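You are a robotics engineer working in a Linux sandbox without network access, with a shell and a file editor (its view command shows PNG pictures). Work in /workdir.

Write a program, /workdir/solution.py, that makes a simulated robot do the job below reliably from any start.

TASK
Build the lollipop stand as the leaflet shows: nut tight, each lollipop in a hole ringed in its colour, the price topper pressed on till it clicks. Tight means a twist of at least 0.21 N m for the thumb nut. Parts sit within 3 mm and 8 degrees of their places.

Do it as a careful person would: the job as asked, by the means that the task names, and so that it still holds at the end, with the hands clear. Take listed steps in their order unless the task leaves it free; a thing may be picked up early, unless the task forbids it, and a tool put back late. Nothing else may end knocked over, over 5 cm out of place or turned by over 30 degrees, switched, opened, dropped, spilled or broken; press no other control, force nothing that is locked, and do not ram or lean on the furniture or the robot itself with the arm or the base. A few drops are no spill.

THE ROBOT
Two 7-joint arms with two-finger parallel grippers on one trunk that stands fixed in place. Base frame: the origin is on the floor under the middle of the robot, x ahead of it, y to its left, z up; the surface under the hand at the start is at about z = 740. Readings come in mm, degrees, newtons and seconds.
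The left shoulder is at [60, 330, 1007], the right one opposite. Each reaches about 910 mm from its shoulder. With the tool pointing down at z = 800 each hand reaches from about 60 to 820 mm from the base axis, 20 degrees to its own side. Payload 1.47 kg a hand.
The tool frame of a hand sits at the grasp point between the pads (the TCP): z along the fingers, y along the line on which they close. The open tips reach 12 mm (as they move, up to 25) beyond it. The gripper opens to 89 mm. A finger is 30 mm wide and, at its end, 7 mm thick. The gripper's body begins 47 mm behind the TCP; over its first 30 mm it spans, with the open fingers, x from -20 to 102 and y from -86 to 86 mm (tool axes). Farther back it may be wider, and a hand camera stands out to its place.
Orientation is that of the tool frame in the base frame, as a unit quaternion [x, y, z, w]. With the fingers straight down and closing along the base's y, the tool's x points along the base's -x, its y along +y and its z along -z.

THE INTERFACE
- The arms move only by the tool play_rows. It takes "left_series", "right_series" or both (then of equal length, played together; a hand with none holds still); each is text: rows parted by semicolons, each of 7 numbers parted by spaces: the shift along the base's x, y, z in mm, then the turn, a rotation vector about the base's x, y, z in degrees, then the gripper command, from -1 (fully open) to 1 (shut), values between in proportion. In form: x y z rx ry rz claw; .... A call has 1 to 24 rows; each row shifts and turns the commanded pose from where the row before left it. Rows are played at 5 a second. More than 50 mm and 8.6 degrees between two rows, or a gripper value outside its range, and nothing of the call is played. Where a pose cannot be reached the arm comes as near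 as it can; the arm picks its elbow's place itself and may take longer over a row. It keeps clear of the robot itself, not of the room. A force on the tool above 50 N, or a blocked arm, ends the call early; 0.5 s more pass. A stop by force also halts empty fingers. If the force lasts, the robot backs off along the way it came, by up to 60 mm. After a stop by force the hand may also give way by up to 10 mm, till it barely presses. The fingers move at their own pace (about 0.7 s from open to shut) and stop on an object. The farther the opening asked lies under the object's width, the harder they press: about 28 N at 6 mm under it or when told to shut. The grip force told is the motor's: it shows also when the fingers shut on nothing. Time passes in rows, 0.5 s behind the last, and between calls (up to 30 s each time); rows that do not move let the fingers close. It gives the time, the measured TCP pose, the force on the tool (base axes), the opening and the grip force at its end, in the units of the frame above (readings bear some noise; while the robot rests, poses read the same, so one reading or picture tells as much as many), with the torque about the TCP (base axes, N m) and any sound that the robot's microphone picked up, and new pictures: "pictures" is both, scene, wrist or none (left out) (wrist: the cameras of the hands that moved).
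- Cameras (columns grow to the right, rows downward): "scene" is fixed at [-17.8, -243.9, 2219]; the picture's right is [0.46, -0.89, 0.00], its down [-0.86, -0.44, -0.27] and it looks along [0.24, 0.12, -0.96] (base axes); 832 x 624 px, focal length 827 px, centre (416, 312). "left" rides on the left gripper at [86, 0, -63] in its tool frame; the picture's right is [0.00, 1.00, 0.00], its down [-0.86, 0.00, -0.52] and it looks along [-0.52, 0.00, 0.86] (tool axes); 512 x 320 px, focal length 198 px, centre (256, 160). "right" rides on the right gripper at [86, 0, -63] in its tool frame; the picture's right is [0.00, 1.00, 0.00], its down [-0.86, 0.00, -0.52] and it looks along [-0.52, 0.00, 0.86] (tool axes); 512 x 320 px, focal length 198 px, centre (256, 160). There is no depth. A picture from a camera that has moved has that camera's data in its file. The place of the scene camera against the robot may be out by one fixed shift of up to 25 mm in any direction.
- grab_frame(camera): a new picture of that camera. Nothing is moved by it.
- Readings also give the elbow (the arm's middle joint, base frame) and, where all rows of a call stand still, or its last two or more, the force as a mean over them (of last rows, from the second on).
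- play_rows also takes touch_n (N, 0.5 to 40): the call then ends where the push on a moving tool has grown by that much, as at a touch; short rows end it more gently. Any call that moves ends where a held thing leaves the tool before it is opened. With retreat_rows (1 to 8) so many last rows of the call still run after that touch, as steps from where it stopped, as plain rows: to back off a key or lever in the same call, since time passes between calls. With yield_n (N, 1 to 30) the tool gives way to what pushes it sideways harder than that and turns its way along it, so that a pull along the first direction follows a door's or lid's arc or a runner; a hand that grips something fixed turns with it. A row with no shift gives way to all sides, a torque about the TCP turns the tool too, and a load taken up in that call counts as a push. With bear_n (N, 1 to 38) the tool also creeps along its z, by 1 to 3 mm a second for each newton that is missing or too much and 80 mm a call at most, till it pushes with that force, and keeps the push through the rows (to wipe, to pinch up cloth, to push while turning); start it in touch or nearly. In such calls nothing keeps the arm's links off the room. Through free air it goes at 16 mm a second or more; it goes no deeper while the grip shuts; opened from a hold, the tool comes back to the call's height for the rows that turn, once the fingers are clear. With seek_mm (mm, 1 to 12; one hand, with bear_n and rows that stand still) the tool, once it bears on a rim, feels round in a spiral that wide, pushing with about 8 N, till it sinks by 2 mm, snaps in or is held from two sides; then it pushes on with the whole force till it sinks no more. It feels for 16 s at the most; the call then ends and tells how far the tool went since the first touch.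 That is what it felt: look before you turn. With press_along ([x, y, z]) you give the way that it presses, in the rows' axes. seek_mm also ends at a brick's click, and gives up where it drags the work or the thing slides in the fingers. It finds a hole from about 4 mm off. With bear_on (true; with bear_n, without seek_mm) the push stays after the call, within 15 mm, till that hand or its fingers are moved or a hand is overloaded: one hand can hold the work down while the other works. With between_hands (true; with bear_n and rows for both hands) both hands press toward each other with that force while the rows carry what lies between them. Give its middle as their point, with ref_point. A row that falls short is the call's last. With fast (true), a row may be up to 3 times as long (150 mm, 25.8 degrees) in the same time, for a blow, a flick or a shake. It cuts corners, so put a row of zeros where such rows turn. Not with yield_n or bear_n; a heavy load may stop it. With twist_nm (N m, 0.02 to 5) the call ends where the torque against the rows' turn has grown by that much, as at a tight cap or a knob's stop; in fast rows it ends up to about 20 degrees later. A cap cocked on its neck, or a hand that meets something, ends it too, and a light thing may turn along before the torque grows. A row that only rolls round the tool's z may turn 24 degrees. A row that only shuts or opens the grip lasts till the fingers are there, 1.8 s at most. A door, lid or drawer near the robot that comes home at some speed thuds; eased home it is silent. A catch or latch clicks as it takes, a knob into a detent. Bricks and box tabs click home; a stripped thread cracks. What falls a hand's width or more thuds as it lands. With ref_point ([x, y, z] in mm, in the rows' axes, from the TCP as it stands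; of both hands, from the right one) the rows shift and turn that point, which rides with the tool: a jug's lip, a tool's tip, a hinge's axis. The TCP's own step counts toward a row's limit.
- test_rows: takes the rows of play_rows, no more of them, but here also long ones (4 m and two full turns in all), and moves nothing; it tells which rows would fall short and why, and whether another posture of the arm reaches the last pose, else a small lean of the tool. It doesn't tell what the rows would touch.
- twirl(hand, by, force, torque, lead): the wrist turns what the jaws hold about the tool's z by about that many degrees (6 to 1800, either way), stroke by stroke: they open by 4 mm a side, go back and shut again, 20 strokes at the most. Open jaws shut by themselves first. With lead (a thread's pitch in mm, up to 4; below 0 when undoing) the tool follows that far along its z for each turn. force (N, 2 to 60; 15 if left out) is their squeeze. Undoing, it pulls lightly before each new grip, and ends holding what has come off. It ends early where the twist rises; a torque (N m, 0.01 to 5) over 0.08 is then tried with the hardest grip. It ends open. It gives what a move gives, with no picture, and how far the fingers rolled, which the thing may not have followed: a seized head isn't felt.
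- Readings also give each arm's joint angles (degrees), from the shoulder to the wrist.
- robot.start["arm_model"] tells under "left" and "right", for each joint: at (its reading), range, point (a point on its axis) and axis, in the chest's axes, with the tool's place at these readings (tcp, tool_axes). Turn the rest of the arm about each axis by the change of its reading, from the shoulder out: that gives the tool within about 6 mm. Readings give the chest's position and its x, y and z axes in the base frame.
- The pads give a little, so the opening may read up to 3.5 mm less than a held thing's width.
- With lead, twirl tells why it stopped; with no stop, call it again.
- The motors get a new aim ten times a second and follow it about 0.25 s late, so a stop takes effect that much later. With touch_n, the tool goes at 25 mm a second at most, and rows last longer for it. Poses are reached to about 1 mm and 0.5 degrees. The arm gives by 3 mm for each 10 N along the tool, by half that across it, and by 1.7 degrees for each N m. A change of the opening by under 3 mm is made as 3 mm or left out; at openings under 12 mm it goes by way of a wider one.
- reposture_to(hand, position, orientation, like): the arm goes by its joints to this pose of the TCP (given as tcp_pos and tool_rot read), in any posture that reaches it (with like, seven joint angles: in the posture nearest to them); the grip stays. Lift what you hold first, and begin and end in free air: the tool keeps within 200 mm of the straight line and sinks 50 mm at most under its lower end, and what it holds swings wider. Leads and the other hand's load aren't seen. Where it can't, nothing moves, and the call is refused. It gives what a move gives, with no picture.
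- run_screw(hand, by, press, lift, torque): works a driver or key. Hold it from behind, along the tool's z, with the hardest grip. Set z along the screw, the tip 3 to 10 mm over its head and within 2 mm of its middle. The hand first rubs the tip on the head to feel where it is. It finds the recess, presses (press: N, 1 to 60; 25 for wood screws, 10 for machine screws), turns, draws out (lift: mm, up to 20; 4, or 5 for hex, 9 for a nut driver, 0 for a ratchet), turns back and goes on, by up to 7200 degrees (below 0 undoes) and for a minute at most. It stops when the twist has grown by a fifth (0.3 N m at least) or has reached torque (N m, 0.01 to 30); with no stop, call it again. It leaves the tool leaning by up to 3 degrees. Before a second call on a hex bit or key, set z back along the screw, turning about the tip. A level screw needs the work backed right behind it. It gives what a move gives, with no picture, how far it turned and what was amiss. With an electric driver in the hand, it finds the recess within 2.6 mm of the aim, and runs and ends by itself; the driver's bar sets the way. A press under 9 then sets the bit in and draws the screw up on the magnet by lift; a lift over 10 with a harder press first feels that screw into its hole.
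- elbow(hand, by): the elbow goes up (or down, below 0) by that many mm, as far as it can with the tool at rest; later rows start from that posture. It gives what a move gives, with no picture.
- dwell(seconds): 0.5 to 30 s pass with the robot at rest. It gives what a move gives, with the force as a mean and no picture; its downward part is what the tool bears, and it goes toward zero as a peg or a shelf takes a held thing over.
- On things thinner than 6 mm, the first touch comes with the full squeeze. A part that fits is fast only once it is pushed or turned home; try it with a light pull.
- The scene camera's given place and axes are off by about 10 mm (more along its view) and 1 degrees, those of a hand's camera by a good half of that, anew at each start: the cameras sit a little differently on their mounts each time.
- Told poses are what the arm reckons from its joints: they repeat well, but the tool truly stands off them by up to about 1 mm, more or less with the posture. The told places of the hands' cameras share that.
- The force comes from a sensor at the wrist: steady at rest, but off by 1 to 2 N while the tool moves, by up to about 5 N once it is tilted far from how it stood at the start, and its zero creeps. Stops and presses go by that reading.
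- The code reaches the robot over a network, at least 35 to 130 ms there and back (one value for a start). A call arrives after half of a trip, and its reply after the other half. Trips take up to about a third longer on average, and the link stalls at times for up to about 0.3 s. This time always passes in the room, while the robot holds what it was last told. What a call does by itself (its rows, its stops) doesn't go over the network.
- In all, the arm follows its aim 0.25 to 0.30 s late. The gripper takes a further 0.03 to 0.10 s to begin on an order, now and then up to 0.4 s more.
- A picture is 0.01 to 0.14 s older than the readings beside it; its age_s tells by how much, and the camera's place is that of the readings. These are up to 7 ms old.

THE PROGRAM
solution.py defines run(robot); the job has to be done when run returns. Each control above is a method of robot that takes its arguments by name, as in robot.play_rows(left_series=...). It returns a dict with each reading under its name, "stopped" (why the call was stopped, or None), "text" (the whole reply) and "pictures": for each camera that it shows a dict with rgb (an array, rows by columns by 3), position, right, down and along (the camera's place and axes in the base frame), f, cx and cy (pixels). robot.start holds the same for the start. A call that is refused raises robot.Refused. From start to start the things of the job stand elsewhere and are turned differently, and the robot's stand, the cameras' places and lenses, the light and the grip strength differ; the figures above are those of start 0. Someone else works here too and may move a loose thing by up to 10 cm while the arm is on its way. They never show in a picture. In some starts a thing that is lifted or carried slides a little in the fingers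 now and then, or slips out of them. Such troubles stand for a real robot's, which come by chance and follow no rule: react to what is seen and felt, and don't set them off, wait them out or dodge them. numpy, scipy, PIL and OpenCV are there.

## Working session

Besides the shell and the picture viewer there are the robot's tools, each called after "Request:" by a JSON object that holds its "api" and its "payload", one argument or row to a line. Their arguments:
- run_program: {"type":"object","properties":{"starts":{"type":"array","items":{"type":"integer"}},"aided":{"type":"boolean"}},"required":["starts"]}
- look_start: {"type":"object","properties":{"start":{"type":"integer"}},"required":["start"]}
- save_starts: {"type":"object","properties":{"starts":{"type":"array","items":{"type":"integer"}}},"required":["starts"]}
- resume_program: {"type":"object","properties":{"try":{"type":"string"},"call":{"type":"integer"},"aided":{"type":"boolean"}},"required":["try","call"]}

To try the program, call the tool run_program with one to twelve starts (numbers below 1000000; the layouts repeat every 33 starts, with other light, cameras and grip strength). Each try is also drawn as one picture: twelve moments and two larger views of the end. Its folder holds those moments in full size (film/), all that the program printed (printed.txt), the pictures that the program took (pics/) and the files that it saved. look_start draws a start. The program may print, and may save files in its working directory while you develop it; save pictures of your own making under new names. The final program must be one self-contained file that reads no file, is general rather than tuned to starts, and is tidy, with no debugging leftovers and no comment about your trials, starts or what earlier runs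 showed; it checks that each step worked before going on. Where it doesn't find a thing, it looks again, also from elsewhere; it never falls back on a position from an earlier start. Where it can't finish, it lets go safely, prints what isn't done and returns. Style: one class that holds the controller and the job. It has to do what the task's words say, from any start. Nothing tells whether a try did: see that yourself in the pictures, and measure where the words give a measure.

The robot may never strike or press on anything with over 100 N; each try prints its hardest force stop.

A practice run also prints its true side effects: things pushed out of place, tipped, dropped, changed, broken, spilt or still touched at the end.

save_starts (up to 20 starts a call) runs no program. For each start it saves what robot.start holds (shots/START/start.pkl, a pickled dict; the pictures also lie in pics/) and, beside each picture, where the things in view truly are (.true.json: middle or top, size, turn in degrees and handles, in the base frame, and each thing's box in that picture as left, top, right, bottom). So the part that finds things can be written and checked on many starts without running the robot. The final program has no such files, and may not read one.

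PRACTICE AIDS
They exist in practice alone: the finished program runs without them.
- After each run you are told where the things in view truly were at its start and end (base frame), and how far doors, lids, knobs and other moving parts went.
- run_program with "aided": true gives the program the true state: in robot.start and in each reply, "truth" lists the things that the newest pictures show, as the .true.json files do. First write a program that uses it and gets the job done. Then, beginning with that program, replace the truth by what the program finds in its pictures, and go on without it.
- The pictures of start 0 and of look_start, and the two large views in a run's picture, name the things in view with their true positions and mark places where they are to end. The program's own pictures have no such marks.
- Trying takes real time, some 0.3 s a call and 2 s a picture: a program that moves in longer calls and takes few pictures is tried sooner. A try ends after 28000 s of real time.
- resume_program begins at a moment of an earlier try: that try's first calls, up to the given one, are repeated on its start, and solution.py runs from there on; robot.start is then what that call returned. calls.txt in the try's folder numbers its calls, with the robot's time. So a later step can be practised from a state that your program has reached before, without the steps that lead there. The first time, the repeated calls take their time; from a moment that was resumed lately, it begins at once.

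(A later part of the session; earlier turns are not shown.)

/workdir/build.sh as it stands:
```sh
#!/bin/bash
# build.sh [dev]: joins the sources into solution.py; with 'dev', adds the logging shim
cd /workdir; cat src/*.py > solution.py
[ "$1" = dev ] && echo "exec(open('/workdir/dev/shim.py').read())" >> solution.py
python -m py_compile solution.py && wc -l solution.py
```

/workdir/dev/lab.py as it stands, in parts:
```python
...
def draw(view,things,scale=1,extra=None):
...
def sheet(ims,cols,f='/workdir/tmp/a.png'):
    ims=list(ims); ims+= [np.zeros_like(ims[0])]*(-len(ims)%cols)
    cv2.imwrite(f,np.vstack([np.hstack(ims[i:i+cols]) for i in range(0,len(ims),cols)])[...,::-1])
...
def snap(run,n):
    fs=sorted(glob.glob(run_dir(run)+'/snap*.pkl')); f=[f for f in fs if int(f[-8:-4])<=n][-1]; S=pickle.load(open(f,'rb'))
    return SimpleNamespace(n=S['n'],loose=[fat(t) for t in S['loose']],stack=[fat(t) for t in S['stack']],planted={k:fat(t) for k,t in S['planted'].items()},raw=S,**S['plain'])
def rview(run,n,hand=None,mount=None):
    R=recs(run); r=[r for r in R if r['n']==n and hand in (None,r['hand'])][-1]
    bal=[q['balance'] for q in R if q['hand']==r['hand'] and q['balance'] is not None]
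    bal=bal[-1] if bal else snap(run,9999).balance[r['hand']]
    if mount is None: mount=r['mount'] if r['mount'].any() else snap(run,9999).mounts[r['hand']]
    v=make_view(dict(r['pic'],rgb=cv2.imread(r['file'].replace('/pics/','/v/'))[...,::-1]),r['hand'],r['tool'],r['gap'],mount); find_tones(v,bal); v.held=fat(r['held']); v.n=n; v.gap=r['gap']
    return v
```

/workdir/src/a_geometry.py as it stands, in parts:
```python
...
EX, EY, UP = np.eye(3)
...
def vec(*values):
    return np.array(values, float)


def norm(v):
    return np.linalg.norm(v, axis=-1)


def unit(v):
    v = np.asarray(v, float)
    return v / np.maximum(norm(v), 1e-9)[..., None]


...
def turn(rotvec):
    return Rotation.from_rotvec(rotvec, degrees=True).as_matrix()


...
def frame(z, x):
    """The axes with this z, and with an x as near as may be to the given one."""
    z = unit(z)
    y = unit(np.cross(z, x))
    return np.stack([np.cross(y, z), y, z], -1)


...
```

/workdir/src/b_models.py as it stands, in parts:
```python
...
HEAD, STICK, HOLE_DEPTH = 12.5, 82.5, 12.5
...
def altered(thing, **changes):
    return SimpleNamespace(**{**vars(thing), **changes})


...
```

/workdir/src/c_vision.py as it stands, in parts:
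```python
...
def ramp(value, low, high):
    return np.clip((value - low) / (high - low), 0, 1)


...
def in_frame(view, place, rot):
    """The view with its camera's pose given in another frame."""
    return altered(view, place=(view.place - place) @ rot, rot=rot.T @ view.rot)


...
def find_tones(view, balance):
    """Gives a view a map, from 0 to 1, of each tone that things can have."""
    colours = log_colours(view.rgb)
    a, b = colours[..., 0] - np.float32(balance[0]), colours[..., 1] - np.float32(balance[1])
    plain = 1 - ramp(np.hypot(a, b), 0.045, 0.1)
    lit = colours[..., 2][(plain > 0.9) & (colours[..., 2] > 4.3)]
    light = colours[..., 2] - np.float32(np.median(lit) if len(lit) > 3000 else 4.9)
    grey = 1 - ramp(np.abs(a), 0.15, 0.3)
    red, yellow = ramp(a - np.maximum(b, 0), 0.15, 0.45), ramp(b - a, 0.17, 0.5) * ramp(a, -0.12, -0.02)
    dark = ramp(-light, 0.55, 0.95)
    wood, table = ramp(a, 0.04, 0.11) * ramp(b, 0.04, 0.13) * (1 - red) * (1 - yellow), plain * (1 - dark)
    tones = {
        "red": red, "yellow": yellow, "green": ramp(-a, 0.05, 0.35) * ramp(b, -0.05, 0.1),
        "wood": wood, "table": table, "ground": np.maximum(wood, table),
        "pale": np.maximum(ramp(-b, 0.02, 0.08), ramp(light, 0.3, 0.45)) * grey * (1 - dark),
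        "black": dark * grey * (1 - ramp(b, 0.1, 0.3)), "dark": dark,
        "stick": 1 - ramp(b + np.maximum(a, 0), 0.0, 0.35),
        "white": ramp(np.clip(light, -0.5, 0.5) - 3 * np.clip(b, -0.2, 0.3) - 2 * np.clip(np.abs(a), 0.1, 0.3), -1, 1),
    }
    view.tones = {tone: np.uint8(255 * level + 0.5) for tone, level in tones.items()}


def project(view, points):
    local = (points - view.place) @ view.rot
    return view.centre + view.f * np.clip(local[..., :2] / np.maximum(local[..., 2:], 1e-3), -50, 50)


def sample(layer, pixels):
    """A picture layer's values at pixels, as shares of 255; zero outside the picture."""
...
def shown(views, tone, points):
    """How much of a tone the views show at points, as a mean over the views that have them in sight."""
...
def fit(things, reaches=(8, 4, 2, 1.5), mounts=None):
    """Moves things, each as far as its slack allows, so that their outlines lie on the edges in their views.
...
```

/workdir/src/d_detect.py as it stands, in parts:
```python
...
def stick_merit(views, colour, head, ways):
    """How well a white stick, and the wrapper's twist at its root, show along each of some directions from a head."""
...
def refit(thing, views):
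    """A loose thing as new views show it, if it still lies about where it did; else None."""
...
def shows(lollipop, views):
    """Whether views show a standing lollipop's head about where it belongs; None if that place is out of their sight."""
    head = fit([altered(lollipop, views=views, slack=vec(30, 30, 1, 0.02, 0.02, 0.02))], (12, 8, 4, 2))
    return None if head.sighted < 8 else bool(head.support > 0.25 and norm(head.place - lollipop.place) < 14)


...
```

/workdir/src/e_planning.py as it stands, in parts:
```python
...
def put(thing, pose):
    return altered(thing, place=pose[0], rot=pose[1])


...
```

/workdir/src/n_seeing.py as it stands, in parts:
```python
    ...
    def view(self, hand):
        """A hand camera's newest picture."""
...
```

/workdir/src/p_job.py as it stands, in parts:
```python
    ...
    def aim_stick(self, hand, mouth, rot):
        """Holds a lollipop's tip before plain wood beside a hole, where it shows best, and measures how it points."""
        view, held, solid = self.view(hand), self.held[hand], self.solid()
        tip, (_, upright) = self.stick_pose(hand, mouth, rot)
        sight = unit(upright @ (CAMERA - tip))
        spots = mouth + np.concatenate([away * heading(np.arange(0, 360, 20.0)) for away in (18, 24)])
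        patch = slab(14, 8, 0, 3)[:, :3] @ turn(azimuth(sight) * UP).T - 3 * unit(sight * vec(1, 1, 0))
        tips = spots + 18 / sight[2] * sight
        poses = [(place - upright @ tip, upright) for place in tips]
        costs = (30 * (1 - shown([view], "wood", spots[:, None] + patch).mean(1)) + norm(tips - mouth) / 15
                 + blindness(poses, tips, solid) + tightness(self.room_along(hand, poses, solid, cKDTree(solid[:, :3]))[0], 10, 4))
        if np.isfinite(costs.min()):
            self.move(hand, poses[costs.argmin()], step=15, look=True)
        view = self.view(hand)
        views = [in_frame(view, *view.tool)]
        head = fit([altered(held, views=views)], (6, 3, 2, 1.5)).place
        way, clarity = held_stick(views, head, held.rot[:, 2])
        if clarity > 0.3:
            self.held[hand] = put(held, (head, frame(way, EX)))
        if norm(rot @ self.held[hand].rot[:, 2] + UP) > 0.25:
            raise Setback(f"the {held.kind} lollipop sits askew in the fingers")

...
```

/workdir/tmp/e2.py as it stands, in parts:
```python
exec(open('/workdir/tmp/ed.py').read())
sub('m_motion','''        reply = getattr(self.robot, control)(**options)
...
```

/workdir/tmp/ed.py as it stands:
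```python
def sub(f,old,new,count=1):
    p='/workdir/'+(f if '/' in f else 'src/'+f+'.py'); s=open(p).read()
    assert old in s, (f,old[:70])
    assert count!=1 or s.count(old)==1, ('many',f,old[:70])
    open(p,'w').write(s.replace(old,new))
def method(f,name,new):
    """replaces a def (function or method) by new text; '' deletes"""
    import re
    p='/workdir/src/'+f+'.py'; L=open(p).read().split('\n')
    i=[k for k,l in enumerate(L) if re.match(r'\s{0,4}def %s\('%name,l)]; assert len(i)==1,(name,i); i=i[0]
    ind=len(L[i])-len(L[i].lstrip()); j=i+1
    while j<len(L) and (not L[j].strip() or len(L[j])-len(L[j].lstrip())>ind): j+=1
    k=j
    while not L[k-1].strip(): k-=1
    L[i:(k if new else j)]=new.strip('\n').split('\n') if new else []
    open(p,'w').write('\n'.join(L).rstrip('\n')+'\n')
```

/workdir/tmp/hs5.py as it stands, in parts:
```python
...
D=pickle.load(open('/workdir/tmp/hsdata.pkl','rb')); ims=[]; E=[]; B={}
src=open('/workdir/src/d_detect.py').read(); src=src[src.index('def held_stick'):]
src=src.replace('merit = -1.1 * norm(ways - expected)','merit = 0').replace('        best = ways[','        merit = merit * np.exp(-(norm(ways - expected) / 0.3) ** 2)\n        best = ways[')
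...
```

View /workdir/tmp/a.png

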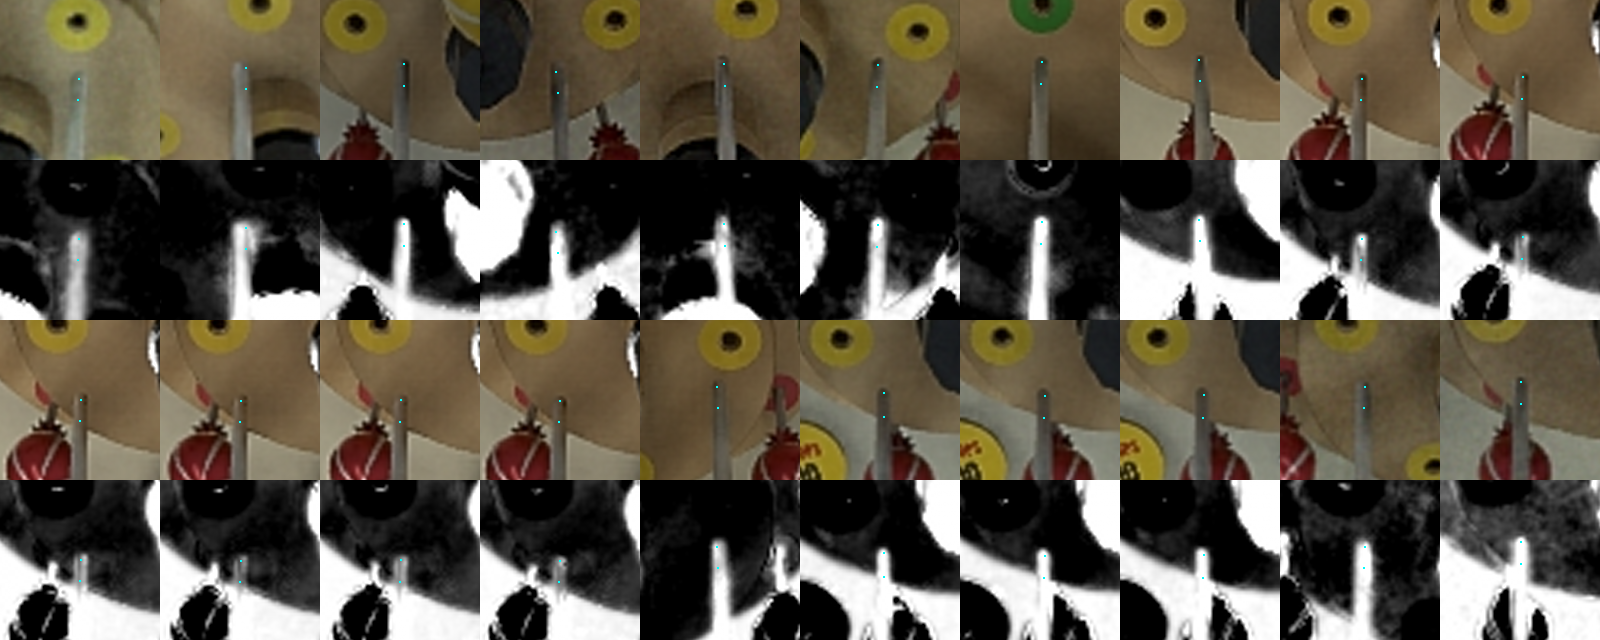

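```bash
cd /workdir && cat > tmp/e3.py <<'E'
exec(open('/workdir/tmp/ed.py').read())
sub('c_vision','''        "stick": 1 - ramp(b + np.maximum(a, 0), 0.0, 0.35),''','''        "stick": 1 - ramp(b + np.maximum(a, 0) - shade, 0.0, 0.35),''')
sub('c_vision','''    dark = ramp(-light, 0.55, 0.95)
''','''    dark = ramp(-light, 0.55, 0.95)
    shade = np.clip(cv2.medianBlur(np.uint8(40 * colours[..., 2]), 17) / 40 - colours[..., 2], 0, 0.4)
''')
method('d_detect','held_stick','''
def held_stick(view, head, expected):
    """The direction of a held lollipop's stick, from a view in the tool frame, and how clearly its tip shows."""
    best, tone = expected, view.tones["stick"]
    for span, step in ((24, 0.6), (1.2, 0.1)):
        pitch, roll = (v.ravel() for v in np.meshgrid(*[np.arange(-span, span + step / 2, step)] * 2))
        ways = turn(np.c_[roll / 2, pitch, 0 * roll]) @ best
        shaft = head + ways[:, None] * (STICK - vec(2, 4, 6, 9, 12, 16))[:, None]
        side = unit(np.cross(ways, shaft[:, 0] - view.place))
        onward = unit(np.cross(shaft[:, 0] - view.place, side))
        end = head + STICK * ways + 2 * np.cross(ways, side) * np.sign(np.sum(np.cross(ways, side) * onward, 1))[:, None]
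        flanks = sample(tone, project(view, shaft[..., None, :] + side[:, None, None] * vec(-3.2, -1, 1, 3.2)[:, None]))
        brink = sample(tone, project(view, end[:, None] + onward[:, None] * vec(-2, -1, 1, 2)[:, None]))
        ridge = np.minimum(flanks[..., 1] - flanks[..., 0], flanks[..., 2] - flanks[..., 3]).mean(1)
        drop = brink @ vec(1, 1, -1, -1) / 2
        merit = np.sqrt(np.maximum(ridge, 0) * np.maximum(drop, 0)) * np.exp(-(norm(ways - expected) / 0.3) ** 2)
        best = ways[merit.argmax()]
    return best, merit.max()
''')
sub('p_job','''        views = [in_frame(view, *view.tool)]
        head = fit([altered(held, views=views)], (6, 3, 2, 1.5)).place
        way, clarity = held_stick(views, head, held.rot[:, 2])
        if clarity > 0.3:
            self.held[hand] = put(held, (head, frame(way, EX)))
''','''        view = in_frame(view, *view.tool)
        head = fit([altered(held, views=[view])], (6, 3, 2, 1.5)).place
        way, clarity = held_stick(view, head, held.rot[:, 2])
        self.held[hand] = put(held, (head, frame(way, EX) if clarity > 0.2 else held.rot))
''')
sub('p_job','''        costs = (30 * (1 - shown([view], "wood", spots[:, None] + patch).mean(1)) + norm(tips - mouth) / 15
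''','''        axis = self.stack[0].place[:2]
        overhang = norm((spots[:, None] + patch)[..., :2] - axis).max(1) - norm(mouth[:2] - axis) - 9
        costs = (30 * (1 - shown([view], "wood", spots[:, None] + patch).mean(1)) + np.maximum(overhang, 0) / 2 + norm(tips - mouth) / 15
''')
E
python tmp/e3.py && ./build.sh dev
```

```text
2016 solution.py
```

Request:
{"api": "run_program", "payload": {
  "starts": [49,50,51,52,53,54,40,47]
}}

```text
start 49: the program ran to its end; ended at 1308 s after 691 calls; force stops 0; side effects: none; picture: runs/025_start49/film.png
truly, at the start (base frame, mm): stand foot middle [521.0, 18.0, 828.0], turned -174.0 degrees; large tier middle [508.0, 256.0, 761.0], turned -91.0 degrees; small tier middle [449.0, 443.0, 759.0], turned -110.0 degrees; spacer middle [664.0, 384.0, 751.0], turned 97.0 degrees; spacer middle [669.0, 327.0, 751.0], turned 61.0 degrees; collar middle [375.0, 56.0, 744.0], turned -93.0 degrees; red lollipop middle [458.0, -104.0, 748.0], turned 32.0 degrees; red lollipop middle [346.0, -292.0, 748.0], turned -171.0 degrees; red lollipop middle [432.0, -553.0, 748.0], turned 85.0 degrees; red lollipop middle [311.0, -567.0, 748.0], turned 169.0 degrees; green lollipop middle [308.0, -166.0, 748.0], turned -16.0 degrees; green lollipop middle [516.0, -121.0, 748.0], turned 73.0 degrees; green lollipop middle [250.0, -245.0, 748.0], turned 46.0 degrees; green lollipop middle [371.0, -392.0, 767.0], turned 10.0 degrees; yellow lollipop middle [415.0, -491.0, 765.0], turned -30.0 degrees; yellow lollipop middle [633.0, -209.0, 748.0], turned -23.0 degrees
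truly, at the end (base frame, mm): stand foot middle [521.0, 18.0, 828.0], turned -174.0 degrees; large tier middle [522.0, 18.0, 799.0], turned -84.0 degrees; small tier middle [522.0, 18.0, 861.0], turned -84.0 degrees; collar middle [521.0, 18.0, 884.0], turned -93.0 degrees; red lollipop middle [445.0, 9.0, 829.0], turned -96.0 degrees; red lollipop middle [513.0, 94.0, 829.0], turned -172.0 degrees; red lollipop middle [598.0, 27.0, 829.0], turned 89.0 degrees; red lollipop middle [531.0, -58.0, 829.0], turned 10.0 degrees; green lollipop middle [456.0, 68.0, 829.0], turned -140.0 degrees; green lollipop middle [569.0, 79.0, 829.0], turned 118.0 degrees; green lollipop middle [583.0, -31.0, 829.0], turned 32.0 degrees; green lollipop middle [474.0, -43.0, 829.0], turned 23.0 degrees; yellow lollipop middle [548.0, 52.0, 893.0], turned 134.0 degrees; yellow lollipop middle [499.0, -14.0, 893.0], turned -45.0 degrees; yellow lollipop middle [487.0, 43.0, 893.0], turned 97.0 degrees; yellow lollipop middle [554.0, -8.0, 893.0], turned -28.0 degrees
[563 relocate] Setback: no hand can take the topper.
[573 relocate] Setback: no hand can take the topper.
[586 relocate] Setback: no hand can take the topper.
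[619 pick] Setback: the topper is not where it was.
The stand is built.
calls 691 t 1308.3 cpu 87 stack 8 planted 12 tight True

start 50: the program ran to its end; ended at 1351 s after 680 calls; force stops 0; side effects: none; picture: runs/025_start50/film.png
truly, at the start (base frame, mm): stand foot middle [431.0, 121.0, 828.0], turned -86.0 degrees; large tier middle [624.0, 253.0, 761.0], turned -93.0 degrees; small tier middle [608.0, 471.0, 759.0], turned -78.0 degrees; spacer middle [785.0, 430.0, 751.0], turned 137.0 degrees; spacer middle [418.0, 456.0, 751.0], turned 78.0 degrees; collar middle [371.0, 295.0, 744.0], turned 81.0 degrees; red lollipop middle [372.0, -22.0, 748.0], turned -135.0 degrees; red lollipop middle [561.0, 7.0, 748.0], turned 3.0 degrees; red lollipop middle [564.0, -406.0, 748.0], turned 69.0 degrees; red lollipop middle [696.0, -24.0, 748.0], turned 32.0 degrees; green lollipop middle [678.0, -208.0, 748.0], turned -168.0 degrees; green lollipop middle [453.0, -392.0, 748.0], turned 59.0 degrees; green lollipop middle [504.0, -176.0, 748.0], turned -127.0 degrees; green lollipop middle [716.0, 4.0, 748.0], turned -162.0 degrees; yellow lollipop middle [672.0, -93.0, 748.0], turned 39.0 degrees; yellow lollipop middle [382.0, -370.0, 748.0], turned 44.0 degrees
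truly, at the end (base frame, mm): stand foot middle [430.0, 122.0, 828.0], turned -87.0 degrees; large tier middle [430.0, 122.0, 799.0], turned -87.0 degrees; small tier middle [430.0, 122.0, 861.0], turned -87.0 degrees; collar middle [430.0, 122.0, 884.0], turned 79.0 degrees; red lollipop middle [426.0, 199.0, 829.0], turned 180.0 degrees; red lollipop middle [507.0, 126.0, 829.0], turned 89.0 degrees; red lollipop middle [350.0, 117.0, 829.0], turned -74.0 degrees; red lollipop middle [434.0, 45.0, 829.0], turned 5.0 degrees; green lollipop middle [483.0, 181.0, 829.0], turned 123.0 degrees; green lollipop middle [374.0, 175.0, 829.0], turned -145.0 degrees; green lollipop middle [488.0, 71.0, 829.0], turned 46.0 degrees; green lollipop middle [379.0, 65.0, 829.0], turned -40.0 degrees; yellow lollipop middle [458.0, 158.0, 893.0], turned 14.0 degrees; yellow lollipop middle [460.0, 96.0, 893.0], turned 38.0 degrees; yellow lollipop middle [399.0, 92.0, 893.0], turned 67.0 degrees; yellow lollipop middle [401.0, 153.0, 893.0], turned 119.0 degrees
[649 relocate] Setback: no hand can take the yellow.
The stand is built.
calls 680 t 1350.6 cpu 80 stack 8 planted 12 tight True

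start 51: the program ran to its end; ended at 1165 s after 509 calls; force stops 0; side effects: none; picture: runs/025_start51/film.png
truly, at the start (base frame, mm): stand foot middle [546.0, 236.0, 828.0], turned 66.0 degrees; large tier middle [540.0, 435.0, 761.0], turned -90.0 degrees; small tier middle [354.0, 351.0, 759.0], turned -126.0 degrees; spacer middle [365.0, 687.0, 751.0], turned 154.0 degrees; spacer middle [766.0, 414.0, 751.0], turned 170.0 degrees; collar middle [403.0, 107.0, 744.0], turned -120.0 degrees; red lollipop middle [316.0, -202.0, 748.0], turned 17.0 degrees; red lollipop middle [614.0, -56.0, 748.0], turned -32.0 degrees; red lollipop middle [412.0, -100.0, 748.0], turned 66.0 degrees; red lollipop middle [639.0, 75.0, 748.0], turned 0.0 degrees; green lollipop middle [374.0, -56.0, 748.0], turned 76.0 degrees; green lollipop middle [515.0, 28.0, 748.0], turned 101.0 degrees; green lollipop middle [703.0, -279.0, 748.0], turned 47.0 degrees; green lollipop middle [543.0, -62.0, 756.0], turned -41.0 degrees; yellow lollipop middle [553.0, -246.0, 759.0], turned 67.0 degrees; yellow lollipop middle [291.0, -101.0, 748.0], turned -154.0 degrees
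truly, at the end (base frame, mm): stand foot middle [546.0, 236.0, 828.0], turned 66.0 degrees; large tier middle [546.0, 235.0, 799.0], turned -114.0 degrees; small tier middle [546.0, 236.0, 861.0], turned -115.0 degrees; collar middle [545.0, 235.0, 884.0], turned -120.0 degrees; red lollipop middle [514.0, 165.0, 829.0], turned -29.0 degrees; red lollipop middle [617.0, 203.0, 829.0], turned 74.0 degrees; red lollipop middle [471.0, 271.0, 829.0], turned 77.0 degrees; red lollipop middle [575.0, 308.0, 829.0], turned 161.0 degrees; green lollipop middle [374.0, -56.0, 748.0], turned 76.0 degrees; green lollipop middle [619.0, 266.0, 829.0], turned 131.0 degrees; green lollipop middle [574.0, 162.0, 829.0], turned 36.0 degrees; green lollipop middle [543.0, -62.0, 756.0], turned -41.0 degrees; yellow lollipop middle [553.0, -246.0, 759.0], turned 67.0 degrees; yellow lollipop middle [291.0, -101.0, 748.0], turned -154.0 degrees; yellow lollipop middle [417.0, -257.0, 748.0], turned 106.0 degrees; yellow lollipop middle [332.0, -12.0, 748.0], turned -142.0 degrees
[46 pick] Setback: the fingers did not close on the large tier.
[371 pick] Setback: the green is not where it was.
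[389 pick] Setback: the green is not where it was.
[409 pick] Setback: the green is not where it was.
[427 pick] Setback: the green is not where it was.
[447 pick] Setback: the green is not where it was.
[465 pick] Setback: the green is not where it was.
[485 pick] Setback: the green is not where it was.
[503 pick] Setback: the green is not where it was.
Stopping: the green is not where it was.
Not done: stand 2 green lollipop(s); stand 4 yellow lollipop(s); press the topper on.
calls 509 t 1164.9 cpu 127 stack 7 planted 6 tight True

start 52: the program ran to its end; ended at 774 s after 374 calls; force stops 0; side effects: none; picture: runs/025_start52/film.png
truly, at the start (base frame, mm): stand foot middle [499.0, 187.0, 828.0], turned -97.0 degrees; large tier middle [583.0, 396.0, 761.0], turned 97.0 degrees; small tier middle [450.0, 707.0, 759.0], turned -176.0 degrees; spacer middle [672.0, 533.0, 751.0], turned 81.0 degrees; spacer middle [428.0, 561.0, 751.0], turned 27.0 degrees; collar middle [405.0, 411.0, 744.0], turned 0.0 degrees; red lollipop middle [447.0, -78.0, 748.0], turned 176.0 degrees; red lollipop middle [445.0, 105.0, 748.0], turned 26.0 degrees; red lollipop middle [641.0, -90.0, 748.0], turned -88.0 degrees; red lollipop middle [551.0, -261.0, 748.0], turned -69.0 degrees; green lollipop middle [331.0, -172.0, 748.0], turned -10.0 degrees; green lollipop middle [697.0, -233.0, 748.0], turned 140.0 degrees; green lollipop middle [629.0, 111.0, 748.0], turned 89.0 degrees; green lollipop middle [340.0, -74.0, 748.0], turned 159.0 degrees; yellow lollipop middle [385.0, 15.0, 748.0], turned 5.0 degrees; yellow lollipop middle [288.0, -13.0, 748.0], turned 29.0 degrees
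truly, at the end (base frame, mm): stand foot middle [572.0, 201.0, 828.0], turned -96.0 degrees; large tier middle [572.0, 201.0, 799.0], turned 82.0 degrees; small tier middle [566.0, 460.0, 759.0], turned 172.0 degrees; spacer middle [586.0, 157.0, 807.0], turned -25.0 degrees; collar middle [405.0, 411.0, 744.0], turned 0.0 degrees; red lollipop middle [447.0, -78.0, 748.0], turned 176.0 degrees; red lollipop middle [445.0, 105.0, 748.0], turned 26.0 degrees; red lollipop middle [641.0, -90.0, 748.0], turned -88.0 degrees; red lollipop middle [551.0, -261.0, 748.0], turned -69.0 degrees; green lollipop middle [331.0, -172.0, 748.0], turned -10.0 degrees; green lollipop middle [697.0, -233.0, 748.0], turned 140.0 degrees; green lollipop middle [374.0, 126.0, 748.0], turned 148.0 degrees; green lollipop middle [340.0, -74.0, 748.0], turned 159.0 degrees; yellow lollipop middle [385.0, 15.0, 748.0], turned 5.0 degrees; yellow lollipop middle [288.0, -13.0, 748.0], turned 29.0 degrees; yellow lollipop middle [706.0, -59.0, 748.0], turned 122.0 degrees
[91 pick] Setback: the spacer has slipped out of the left hand.
[148 lower] Setback: the small tier met no seat.
[183 lower] Setback: the small tier met no seat.
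[208 pick] Setback: the small tier has slipped out of the left hand.
[237 lower] Setback: the small tier met no seat.
[275 lower] Setback: the small tier met no seat.
[300 pick] Setback: the small tier has slipped out of the left hand.
[328 lower] Setback: the small tier met no seat.
[364 lower] Setback: the small tier met no seat.
Stopping: the small tier met no seat.
Not done: put the small tier on the post; put the collar on the post; put the nut on the post; tighten the nut; stand 4 red lollipop(s); stand 4 green lollipop(s); stand 4 yellow lollipop(s); press the topper on.
calls 374 t 774.4 cpu 92 stack 4 planted 0 tight False

start 53: the program ran to its end; ended at 1166 s after 472 calls; force stops 0; side effects: none; picture: runs/025_start53/film.png
truly, at the start (base frame, mm): stand foot middle [408.0, -49.0, 828.0], turned 179.0 degrees; large tier middle [525.0, 236.0, 761.0], turned -92.0 degrees; small tier middle [418.0, 531.0, 759.0], turned 170.0 degrees; spacer middle [671.0, 369.0, 751.0], turned -169.0 degrees; spacer middle [676.0, 246.0, 751.0], turned -29.0 degrees; collar middle [300.0, 146.0, 744.0], turned 107.0 degrees; red lollipop middle [390.0, -202.0, 748.0], turned -144.0 degrees; red lollipop middle [246.0, -501.0, 748.0], turned -172.0 degrees; red lollipop middle [705.0, -440.0, 748.0], turned -12.0 degrees; red lollipop middle [308.0, -522.0, 748.0], turned 169.0 degrees; green lollipop middle [357.0, -264.0, 748.0], turned 69.0 degrees; green lollipop middle [557.0, -252.0, 748.0], turned 163.0 degrees; green lollipop middle [678.0, -309.0, 748.0], turned 119.0 degrees; green lollipop middle [319.0, -222.0, 748.0], turned 157.0 degrees; yellow lollipop middle [572.0, -352.0, 748.0], turned -92.0 degrees; yellow lollipop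 middle [289.0, -152.0, 748.0], turned 164.0 degrees
truly, at the end (base frame, mm): stand foot middle [408.0, -49.0, 828.0], turned 179.0 degrees; large tier middle [408.0, -49.0, 799.0], turned -92.0 degrees; small tier middle [408.0, -49.0, 861.0], turned -180.0 degrees; collar middle [408.0, -49.0, 884.0], turned 106.0 degrees; red lollipop middle [410.0, 28.0, 829.0], turned -177.0 degrees; red lollipop middle [246.0, -501.0, 748.0], turned -172.0 degrees; red lollipop middle [491.0, -54.0, 829.0], turned -56.0 degrees; red lollipop middle [403.0, -126.0, 829.0], turned -1.0 degrees; green lollipop middle [357.0, -264.0, 748.0], turned 69.0 degrees; green lollipop middle [557.0, -252.0, 748.0], turned 163.0 degrees; green lollipop middle [678.0, -309.0, 748.0], turned 119.0 degrees; green lollipop middle [319.0, -222.0, 748.0], turned 157.0 degrees; yellow lollipop middle [572.0, -352.0, 748.0], turned -92.0 degrees; yellow lollipop middle [289.0, -152.0, 748.0], turned 164.0 degrees; yellow lollipop middle [590.0, -87.0, 748.0], turned 107.0 degrees; yellow lollipop middle [707.0, -500.0, 748.0], turned -46.0 degrees
[86 pick] Setback: the small tier has slipped out of the left hand.
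[242 pick] Setback: the red is not where it was.
[265 hand_over] Setback: the red has slipped out of the right hand.
[309 aim_stick] Setback: the red lollipop sits askew in the fingers.
[357 plant] Setback: the red lollipop does not stand in its hole.
[385 pick] Setback: the red is not where it was.
[414 pick] Setback: the red is not where it was.
[440 pick] Setback: the red is not where it was.
[467 pick] Setback: the red is not where it was.
Stopping: the red is not where it was.
Not done: stand 3 red lollipop(s); stand 4 green lollipop(s); stand 4 yellow lollipop(s); press the topper on.
calls 472 t 1166.2 cpu 134 stack 7 planted 1 tight True

start 54: the program ran to its end; ended at 1240 s after 674 calls; force stops 0; side effects: none; picture: runs/025_start54/film.png
truly, at the start (base frame, mm): stand foot middle [419.0, 106.0, 828.0], turned 35.0 degrees; large tier middle [453.0, 399.0, 761.0], turned 5.0 degrees; small tier middle [363.0, 595.0, 759.0], turned -7.0 degrees; spacer middle [593.0, 473.0, 751.0], turned 84.0 degrees; spacer middle [604.0, 362.0, 751.0], turned -9.0 degrees; collar middle [620.0, 253.0, 744.0], turned 66.0 degrees; red lollipop middle [311.0, -156.0, 748.0], turned 117.0 degrees; red lollipop middle [501.0, -307.0, 748.0], turned -61.0 degrees; red lollipop middle [639.0, -55.0, 748.0], turned -53.0 degrees; red lollipop middle [711.0, -260.0, 748.0], turned -41.0 degrees; green lollipop middle [480.0, -153.0, 748.0], turned 94.0 degrees; green lollipop middle [291.0, -218.0, 748.0], turned -17.0 degrees; green lollipop middle [419.0, -27.0, 748.0], turned -80.0 degrees; green lollipop middle [672.0, -133.0, 748.0], turned -180.0 degrees; yellow lollipop middle [313.0, -72.0, 748.0], turned -10.0 degrees; yellow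 lollipop middle [362.0, -326.0, 748.0], turned -117.0 degrees
truly, at the end (base frame, mm): stand foot middle [419.0, 106.0, 828.0], turned 35.0 degrees; large tier middle [419.0, 107.0, 799.0], turned 35.0 degrees; small tier middle [419.0, 106.0, 861.0], turned 35.0 degrees; collar middle [419.0, 106.0, 884.0], turned 65.0 degrees; red lollipop middle [374.0, 169.0, 829.0], turned -139.0 degrees; red lollipop middle [355.0, 63.0, 829.0], turned -44.0 degrees; red lollipop middle [463.0, 44.0, 829.0], turned 29.0 degrees; red lollipop middle [481.0, 151.0, 829.0], turned 125.0 degrees; green lollipop middle [495.0, 94.0, 829.0], turned 74.0 degrees; green lollipop middle [430.0, 189.0, 829.0], turned 162.0 degrees; green lollipop middle [343.0, 120.0, 829.0], turned -96.0 degrees; green lollipop middle [406.0, 31.0, 829.0], turned -15.0 degrees; yellow lollipop middle [375.0, 114.0, 893.0], turned 134.0 degrees; yellow lollipop middle [408.0, 64.0, 893.0], turned 106.0 degrees; yellow lollipop middle [424.0, 148.0, 893.0], turned 19.0 degrees; yellow lollipop middle [461.0, 99.0, 893.0], turned 138.0 degrees
[107 pick] Setback: the fingers did not close on the collar.
[574 pick] Setback: the yellow is not where it was.
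The stand is built.
calls 674 t 1239.9 cpu 85 stack 8 planted 12 tight True

start 40: the program ran to its end; ended at 990 s after 446 calls; force stops 0; side effects: none; picture: runs/025_start40/film.png
truly, at the start (base frame, mm): stand foot middle [495.0, 8.0, 828.0], turned 56.0 degrees; large tier middle [770.0, 426.0, 761.0], turned 39.0 degrees; small tier middle [351.0, 261.0, 759.0], turned 79.0 degrees; spacer middle [498.0, 277.0, 751.0], turned -151.0 degrees; spacer middle [337.0, 496.0, 751.0], turned 107.0 degrees; collar middle [360.0, 98.0, 744.0], turned -15.0 degrees; red lollipop middle [294.0, -238.0, 748.0], turned -117.0 degrees; red lollipop middle [535.0, -246.0, 748.0], turned 162.0 degrees; red lollipop middle [536.0, -276.0, 748.0], turned 145.0 degrees; red lollipop middle [697.0, -322.0, 748.0], turned -51.0 degrees; green lollipop middle [309.0, -485.0, 748.0], turned -27.0 degrees; green lollipop middle [317.0, -2.0, 748.0], turned 149.0 degrees; green lollipop middle [433.0, -270.0, 748.0], turned -61.0 degrees; green lollipop middle [338.0, -61.0, 748.0], turned 18.0 degrees; yellow lollipop middle [300.0, -414.0, 748.0], turned -70.0 degrees; yellow lollipop middle [284.0, -325.0, 748.0], turned -14.0 degrees
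truly, at the end (base frame, mm): stand foot middle [493.0, 7.0, 828.0], turned 54.0 degrees; large tier middle [493.0, 8.0, 799.0], turned 53.0 degrees; small tier middle [493.0, 7.0, 861.0], turned 54.0 degrees; collar middle [492.0, 7.0, 884.0], turned -18.0 degrees; red lollipop middle [555.0, -38.0, 829.0], turned 63.0 degrees; red lollipop middle [446.0, -55.0, 829.0], turned -29.0 degrees; red lollipop middle [536.0, -276.0, 748.0], turned 145.0 degrees; red lollipop middle [539.0, 70.0, 829.0], turned 160.0 degrees; green lollipop middle [309.0, -485.0, 748.0], turned -27.0 degrees; green lollipop middle [317.0, -2.0, 748.0], turned 149.0 degrees; green lollipop middle [433.0, -270.0, 748.0], turned -61.0 degrees; green lollipop middle [338.0, -61.0, 748.0], turned 18.0 degrees; yellow lollipop middle [300.0, -414.0, 748.0], turned -70.0 degrees; yellow lollipop middle [284.0, -325.0, 748.0], turned -14.0 degrees; yellow lollipop middle [662.0, -247.0, 748.0], turned 107.0 degrees; yellow lollipop middle [382.0, -189.0, 748.0], turned 127.0 degrees
[231 pick] Setback: the fingers met something on their way to the red.
[294 pick] Setback: the red is not where it was.
[312 pick] Setback: the red is not where it was.
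[330 pick] Setback: the red is not where it was.
[348 pick] Setback: the red is not where it was.
[367 pick] Setback: the red is not where it was.
[391 pick] Setback: the red is not where it was.
[421 pick] Setback: the red is not where it was.
[439 pick] Setback: the red is not where it was.
Stopping: the red is not where it was.
Not done: stand 1 red lollipop(s); stand 4 green lollipop(s); stand 4 yellow lollipop(s); press the topper on.
calls 446 t 990.4 cpu 118 stack 7 planted 3 tight True

start 47: the program ran to its end; ended at 1268 s after 652 calls; force stops 0; side effects: none; picture: runs/025_start47/film.png
truly, at the start (base frame, mm): stand foot middle [488.0, 81.0, 828.0], turned -30.0 degrees; large tier middle [521.0, 403.0, 761.0], turned -92.0 degrees; small tier middle [385.0, 633.0, 759.0], turned 39.0 degrees; spacer middle [752.0, 440.0, 751.0], turned 0.0 degrees; spacer middle [306.0, 283.0, 751.0], turned 5.0 degrees; collar middle [561.0, 250.0, 744.0], turned 140.0 degrees; red lollipop middle [476.0, -335.0, 748.0], turned 174.0 degrees; red lollipop middle [323.0, -94.0, 748.0], turned -91.0 degrees; red lollipop middle [686.0, -266.0, 748.0], turned 137.0 degrees; red lollipop middle [278.0, -51.0, 748.0], turned 138.0 degrees; green lollipop middle [244.0, 46.0, 748.0], turned -10.0 degrees; green lollipop middle [379.0, -342.0, 748.0], turned -29.0 degrees; green lollipop middle [522.0, -348.0, 748.0], turned -112.0 degrees; green lollipop middle [601.0, -30.0, 748.0], turned -9.0 degrees; yellow lollipop middle [610.0, -93.0, 748.0], turned -62.0 degrees; yellow lollipop middle [647.0, -178.0, 748.0], turned -5.0 degrees
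truly, at the end (base frame, mm): stand foot middle [488.0, 81.0, 828.0], turned -30.0 degrees; large tier middle [489.0, 82.0, 799.0], turned -121.0 degrees; small tier middle [489.0, 81.0, 861.0], turned 59.0 degrees; collar middle [489.0, 81.0, 884.0], turned 140.0 degrees; red lollipop middle [423.0, 121.0, 829.0], turned 100.0 degrees; red lollipop middle [529.0, 149.0, 829.0], turned 151.0 degrees; red lollipop middle [556.0, 45.0, 829.0], turned 59.0 degrees; red lollipop middle [450.0, 16.0, 829.0], turned -30.0 degrees; green lollipop middle [508.0, 7.0, 829.0], turned 73.0 degrees; green lollipop middle [469.0, 156.0, 829.0], turned -162.0 degrees; green lollipop middle [564.0, 101.0, 829.0], turned 119.0 degrees; green lollipop middle [414.0, 65.0, 829.0], turned -43.0 degrees; yellow lollipop middle [533.0, 89.0, 893.0], turned 45.0 degrees; yellow lollipop middle [450.0, 74.0, 893.0], turned -31.0 degrees; yellow lollipop middle [477.0, 124.0, 893.0], turned 75.0 degrees; yellow lollipop middle [497.0, 43.0, 893.0], turned 33.0 degrees
[582 pick] Setback: the topper is not where it was.
The stand is built.
calls 652 t 1267.5 cpu 73 stack 8 planted 12 tight True
```

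```bash
cd /workdir && cat > lg <<'E'
#!/bin/bash
# lg RUN FROM TO [grep]: log lines between two call numbers
awk -v a=$2 -v b=$3 '{ if ($1 ~ /^[0-9]+$/) n=$1+0 } n>=a && n<=b' /workdir/runs/$1*/log.txt | sed -E 's/ J\[[^]]*\] e[0-9]+//g; s/ M\[[^]]*\]//g; s/press_along=\[0, 0, -1\]//; s/stopped in row.*TOUCH/T/; s/ +/ /g; s/mounts .*//' | grep -E "${4:-.}" | cut -c1-${W:-190}
E
chmod +x lg; ./lg 025_start51 366 390 '^#|^!|green|pic.*F[^F]*$'; echo; ./lg 025_start53 236 245 '^#|^!|red|pic.*F[^F]*$';  ./lg 025_start53 357 415 '^#|^!|red|=>'; echo; ./lg 025_start40 225 233;  ./lg 025_start40 290 313 '^#|^!|red|pic.*F[^F]*$'
```

```text
 366 798.4 r4 [pic] l [619.4,263.6,925.7] g38.0 F[0.6,1.0,-0.1] 
# plant green @366
## pick green[407.7 -63. 752.5] az166 el-7 s0.63 grasp(right [370.1 -51.5 770.9] lean[-4.4 13.6 0. ] yaw-16 o16 w4.0 c10.3) @366
 371 812.1 r2 [pic] r [370.1,-52.4,846.5] g16.0 F[-0.2,-0.7,0.0] 
!! SETBACK the green is not where it was
# free_hands @371
# survey @377
 378 825.5 r13 [pic] l [470.1,101.3,1009.9] g88.8 F[0.6,1.0,0.0] r [470.2,-500.2,1010.5] g88.8 F[-0.3,-0.5,-0.3] 
 379 827.3 r6 [pic] l [470.1,292.1,1010.3] g88.8 F[0.9,0.9,0.1] r [469.8,-310.0,1011.3] g88.8 F[-0.1,-0.5,-0.3] 
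 380 829.3 r6 [pic] l [470.0,481.2,1009.5] g88.8 F[0.3,0.5,0.0] r [469.6,-119.4,1011.2] g88.8 F[-0.4,-0.6,0.0] 
 381 833.6 r17 [pic] l [569.3,562.0,1010.3] g88.8 F[0.2,0.8,0.3] r [569.1,-39.8,1011.0] g88.8 F[-0.1,0.0,1.3] 
 382 835.6 r6 [pic] l [568.4,371.7,1009.8] g88.8 F[1.1,0.8,0.3] r [568.6,-230.2,1011.0] g88.8 F[-0.3,0.0,1.2] 
 383 837.6 r6 [pic] l [569.7,181.4,1010.3] g88.8 F[0.5,0.7,-0.4] r [568.7,-420.1,1011.6] g88.8 F[-0.3,-0.1,1.3] 
 green[408. -62.9 752.5] az166 el-7 s0.71 st0.33
 green[526.6 -92.3 752.5] az63 el5 s0.66 st0.51
# plant green @383
## pick green[408. -62.9 752.5] az166 el-7 s0.71 grasp(right [370.3 -51.7 770.9] lean[-4.6 13.5 0. ] yaw-15 o16 w4.0 c10.3) @383
 389 859.1 r6 [pic] r [369.2,-51.4,845.8] g15.6 F[-0.5,-0.9,-0.1] 
!! SETBACK the green is not where it was
# free_hands @389

 237 607.7 r4 [pic] l [404.8,-127.8,924.4] g38.0 F[0.4,0.0,0.5] 
# plant red @237
## pick red[ 250.9 -460.8 758.8] az-84 el-7 s0.83 grasp(right [ 255.6 -505.5 769.1] lean[11.9 1.3 0. ] yaw96 o26 w4.0 c0.8) @237
 242 617.0 r8 [pic] r [255.0,-505.3,843.5] g25.9 F[0.7,-0.3,-0.4] 
!! SETBACK the red is not where it was
# free_hands @242
!! SETBACK the red lollipop does not stand in its hole
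# free_hands @357
# survey @362
 => survey missing ['red'] planted 1 
 red[ 244.5 -465.9 752.5] az-82 el-7 s0.67 st0.40
 red[ 259.1 -456.8 766.9] az-83 el-7 s0.78 st0.19
# plant red @380
## pick red[ 259.1 -456.8 766.9] az-83 el-7 s0.78 grasp(right [ 268.1 -512. 775.5] lean[10.9 9.4 0. ] yaw97 o16 w4.0 c5.8) @380
!! SETBACK the red is not where it was
# free_hands @385
# survey @389
 => survey missing ['red'] planted 1 
 red[ 245.1 -464.7 752.5] az-83 el-7 s0.75 st0.37
 red[ 260.5 -456.3 768.1] az-83 el-7 s0.60 st0.19
# plant red @407
## pick red[ 260.5 -456.3 768.1] az-83 el-7 s0.60 grasp(right [ 268.3 -501.6 778. ] lean[10.9 9.4 0. ] yaw97 o16 w4.0 c4.7) @407
!! SETBACK the red is not where it was
# free_hands @414

 225 526.0 r1 r [556.5,-39.5,882.7] g38.0 F[0.2,0.1,-0.3] 
 226 527.3 r4 [pic] r [555.8,-39.4,927.8] g38.0 F[0.1,0.1,-0.5] 
# plant red @226
## relocate red[ 545.3 -212.8 752.5] az-109 el-7 s0.79 (left,right) @226
### pick red[ 545.3 -212.8 752.5] az-109 el-7 s0.79 grasp(right [ 545.3 -212.8 767.5] lean[0. 0. 0.] yaw-94 o38 w25.0 c4.3) @226
 229 535.3 r16 [pic] r [545.4,-212.0,841.8] g38.0 F[0.2,0.3,-0.1] 
 230 536.3 r1 r [545.4,-211.5,799.0] g38.0 F[0.2,-0.2,0.2] 
 231 538.5 r7 touch_n=5 r [546.0,-211.6,770.7] g38.0 F[0.0,0.2,0.0] T
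!! SETBACK the fingers met something on their way to the red
# free_hands @231
 232 539.5 r1 l [308.2,559.4,1041.4] g40.8 F[-0.2,-0.3,0.2] 
 233 540.4 r1 r [545.2,-212.0,770.5] g50.1 F[0.4,0.1,-0.2] 
 291 650.4 r4 [pic] l [445.2,-56.5,925.5] g38.0 F[-0.5,-0.3,0.0] 
# plant red @291
## pick red[ 555.6 -247.3 752.5] az-125 el-7 s0.66 grasp(left [ 527.6 -279.6 769.7] lean[ -9.3 -12.8 0. ] yaw53 o16 w4.0 c6.9) @291
 294 653.7 r9 [pic] l [525.8,-280.0,844.5] g16.0 F[-1.0,-0.6,-0.1] 
!! SETBACK the red is not where it was
# free_hands @294
# survey @301
 302 666.9 r13 [pic] l [466.9,99.8,1010.7] g88.8 F[-0.9,-0.1,1.1] r [469.3,-500.0,1010.3] g88.8 F[0.3,0.2,-0.2] 
 303 669.5 r6 [pic] l [466.7,288.5,1010.1] g88.8 F[-1.2,0.0,1.1] r [469.2,-309.9,1010.3] g88.8 F[0.6,0.0,0.1] 
 304 671.3 r6 [pic] l [466.3,479.4,1010.1] g88.8 F[-1.0,-0.1,1.4] r [469.1,-119.4,1009.9] g88.8 F[0.0,0.1,-0.1] 
 305 675.4 r17 [pic] l [565.9,559.3,1010.0] g88.8 F[-0.5,-1.1,0.0] r [569.0,-39.6,1010.3] g88.8 F[-0.3,0.1,-0.5] 
 306 677.9 r6 [pic] l [565.3,368.7,1009.7] g88.8 F[-0.6,-0.7,0.3] r [569.1,-229.3,1010.3] g88.8 F[0.2,0.2,-0.5] 
 307 680.5 r6 [pic] l [565.8,179.8,1010.3] g88.8 F[-0.5,-1.0,0.2] r [569.1,-418.7,1010.7] g88.8 F[0.0,0.1,-0.6] 
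 red[ 555.4 -247.3 752.5] az-125 el-7 s0.76 st0.37
# plant red @307
## pick red[ 555.4 -247.3 752.5] az-125 el-7 s0.76 grasp(left [ 527.4 -279.6 769.7] lean[ -9.3 -12.8 0. ] yaw53 o16 w4.0 c6.9) @307
 312 693.2 r15 [pic] l [523.5,-279.6,845.3] g15.6 F[-0.7,-0.6,0.4] 
!! SETBACK the red is not where it was
# free_hands @312
```

```bash
cd /workdir && cat > tmp/rf.py <<'E'
exec(open('/workdir/dev/lab.py').read())
ims=[]
for run,n,k,p in (('025_start51',371,'green',(408,-63)),('025_start40',294,'red',(555,-247)),('025_start40',229,'red',(545,-212)),('025_start53',242,'red',(251,-461)),('025_start47',582,'topper',(581,-69)),('025_start49',619,'topper',(0,0))):
    S=snap(run,n-1); t=min((t for t in S.loose if t.kind==k),key=lambda t:norm(t.place[:2]-p)); v=rview(run,n)
    tr=altered(t,views=[v],slack=np.minimum(t.slack, vec(30, 30, 1, 3, 3, 30))); fit([tr],(5,3,2,1.5)); print(run,n,t.place,tr.place,tr.support,tr.sighted,refit(t,[v]) is not None, stick_merit([v],k,tr.place,t.rot[:,2][None]) if k!='topper' else '')
    im=draw(v,[t]); im[v.clear<128]=im[v.clear<128]//2+np.uint8([0,0,60]); ims.append(im)
sheet(ims,3)
E
python tmp/rf.py
```

```text
025_start51 371 [407.72 -63.02 752.5 ] [407.71 -63.94 752.49] 0.6666666666666666 14 False [0.]
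025_start40 294 [ 555.6  -247.26  752.5 ] [ 555.79 -245.75  752.45] 0.6153846153846154 26 False [0.]
025_start40 229 [ 545.26 -212.85  752.5 ] [ 545.84 -212.52  752.48] 0.7777777777777778 36 True [0.56]
025_start53 242 [ 250.9  -460.81  758.77] [ 254.42 -469.32  758.77] 0.16666666666666666 36 False [0.02]
025_start47 582 [581.01 -68.66 750.67] [581.65 -69.26 750.68] 0.03225806451612903 124 False 
025_start49 619 [ 593.81 -448.69  751.82] [ 593.81 -448.69  751.82] 0.0 0 False 
```

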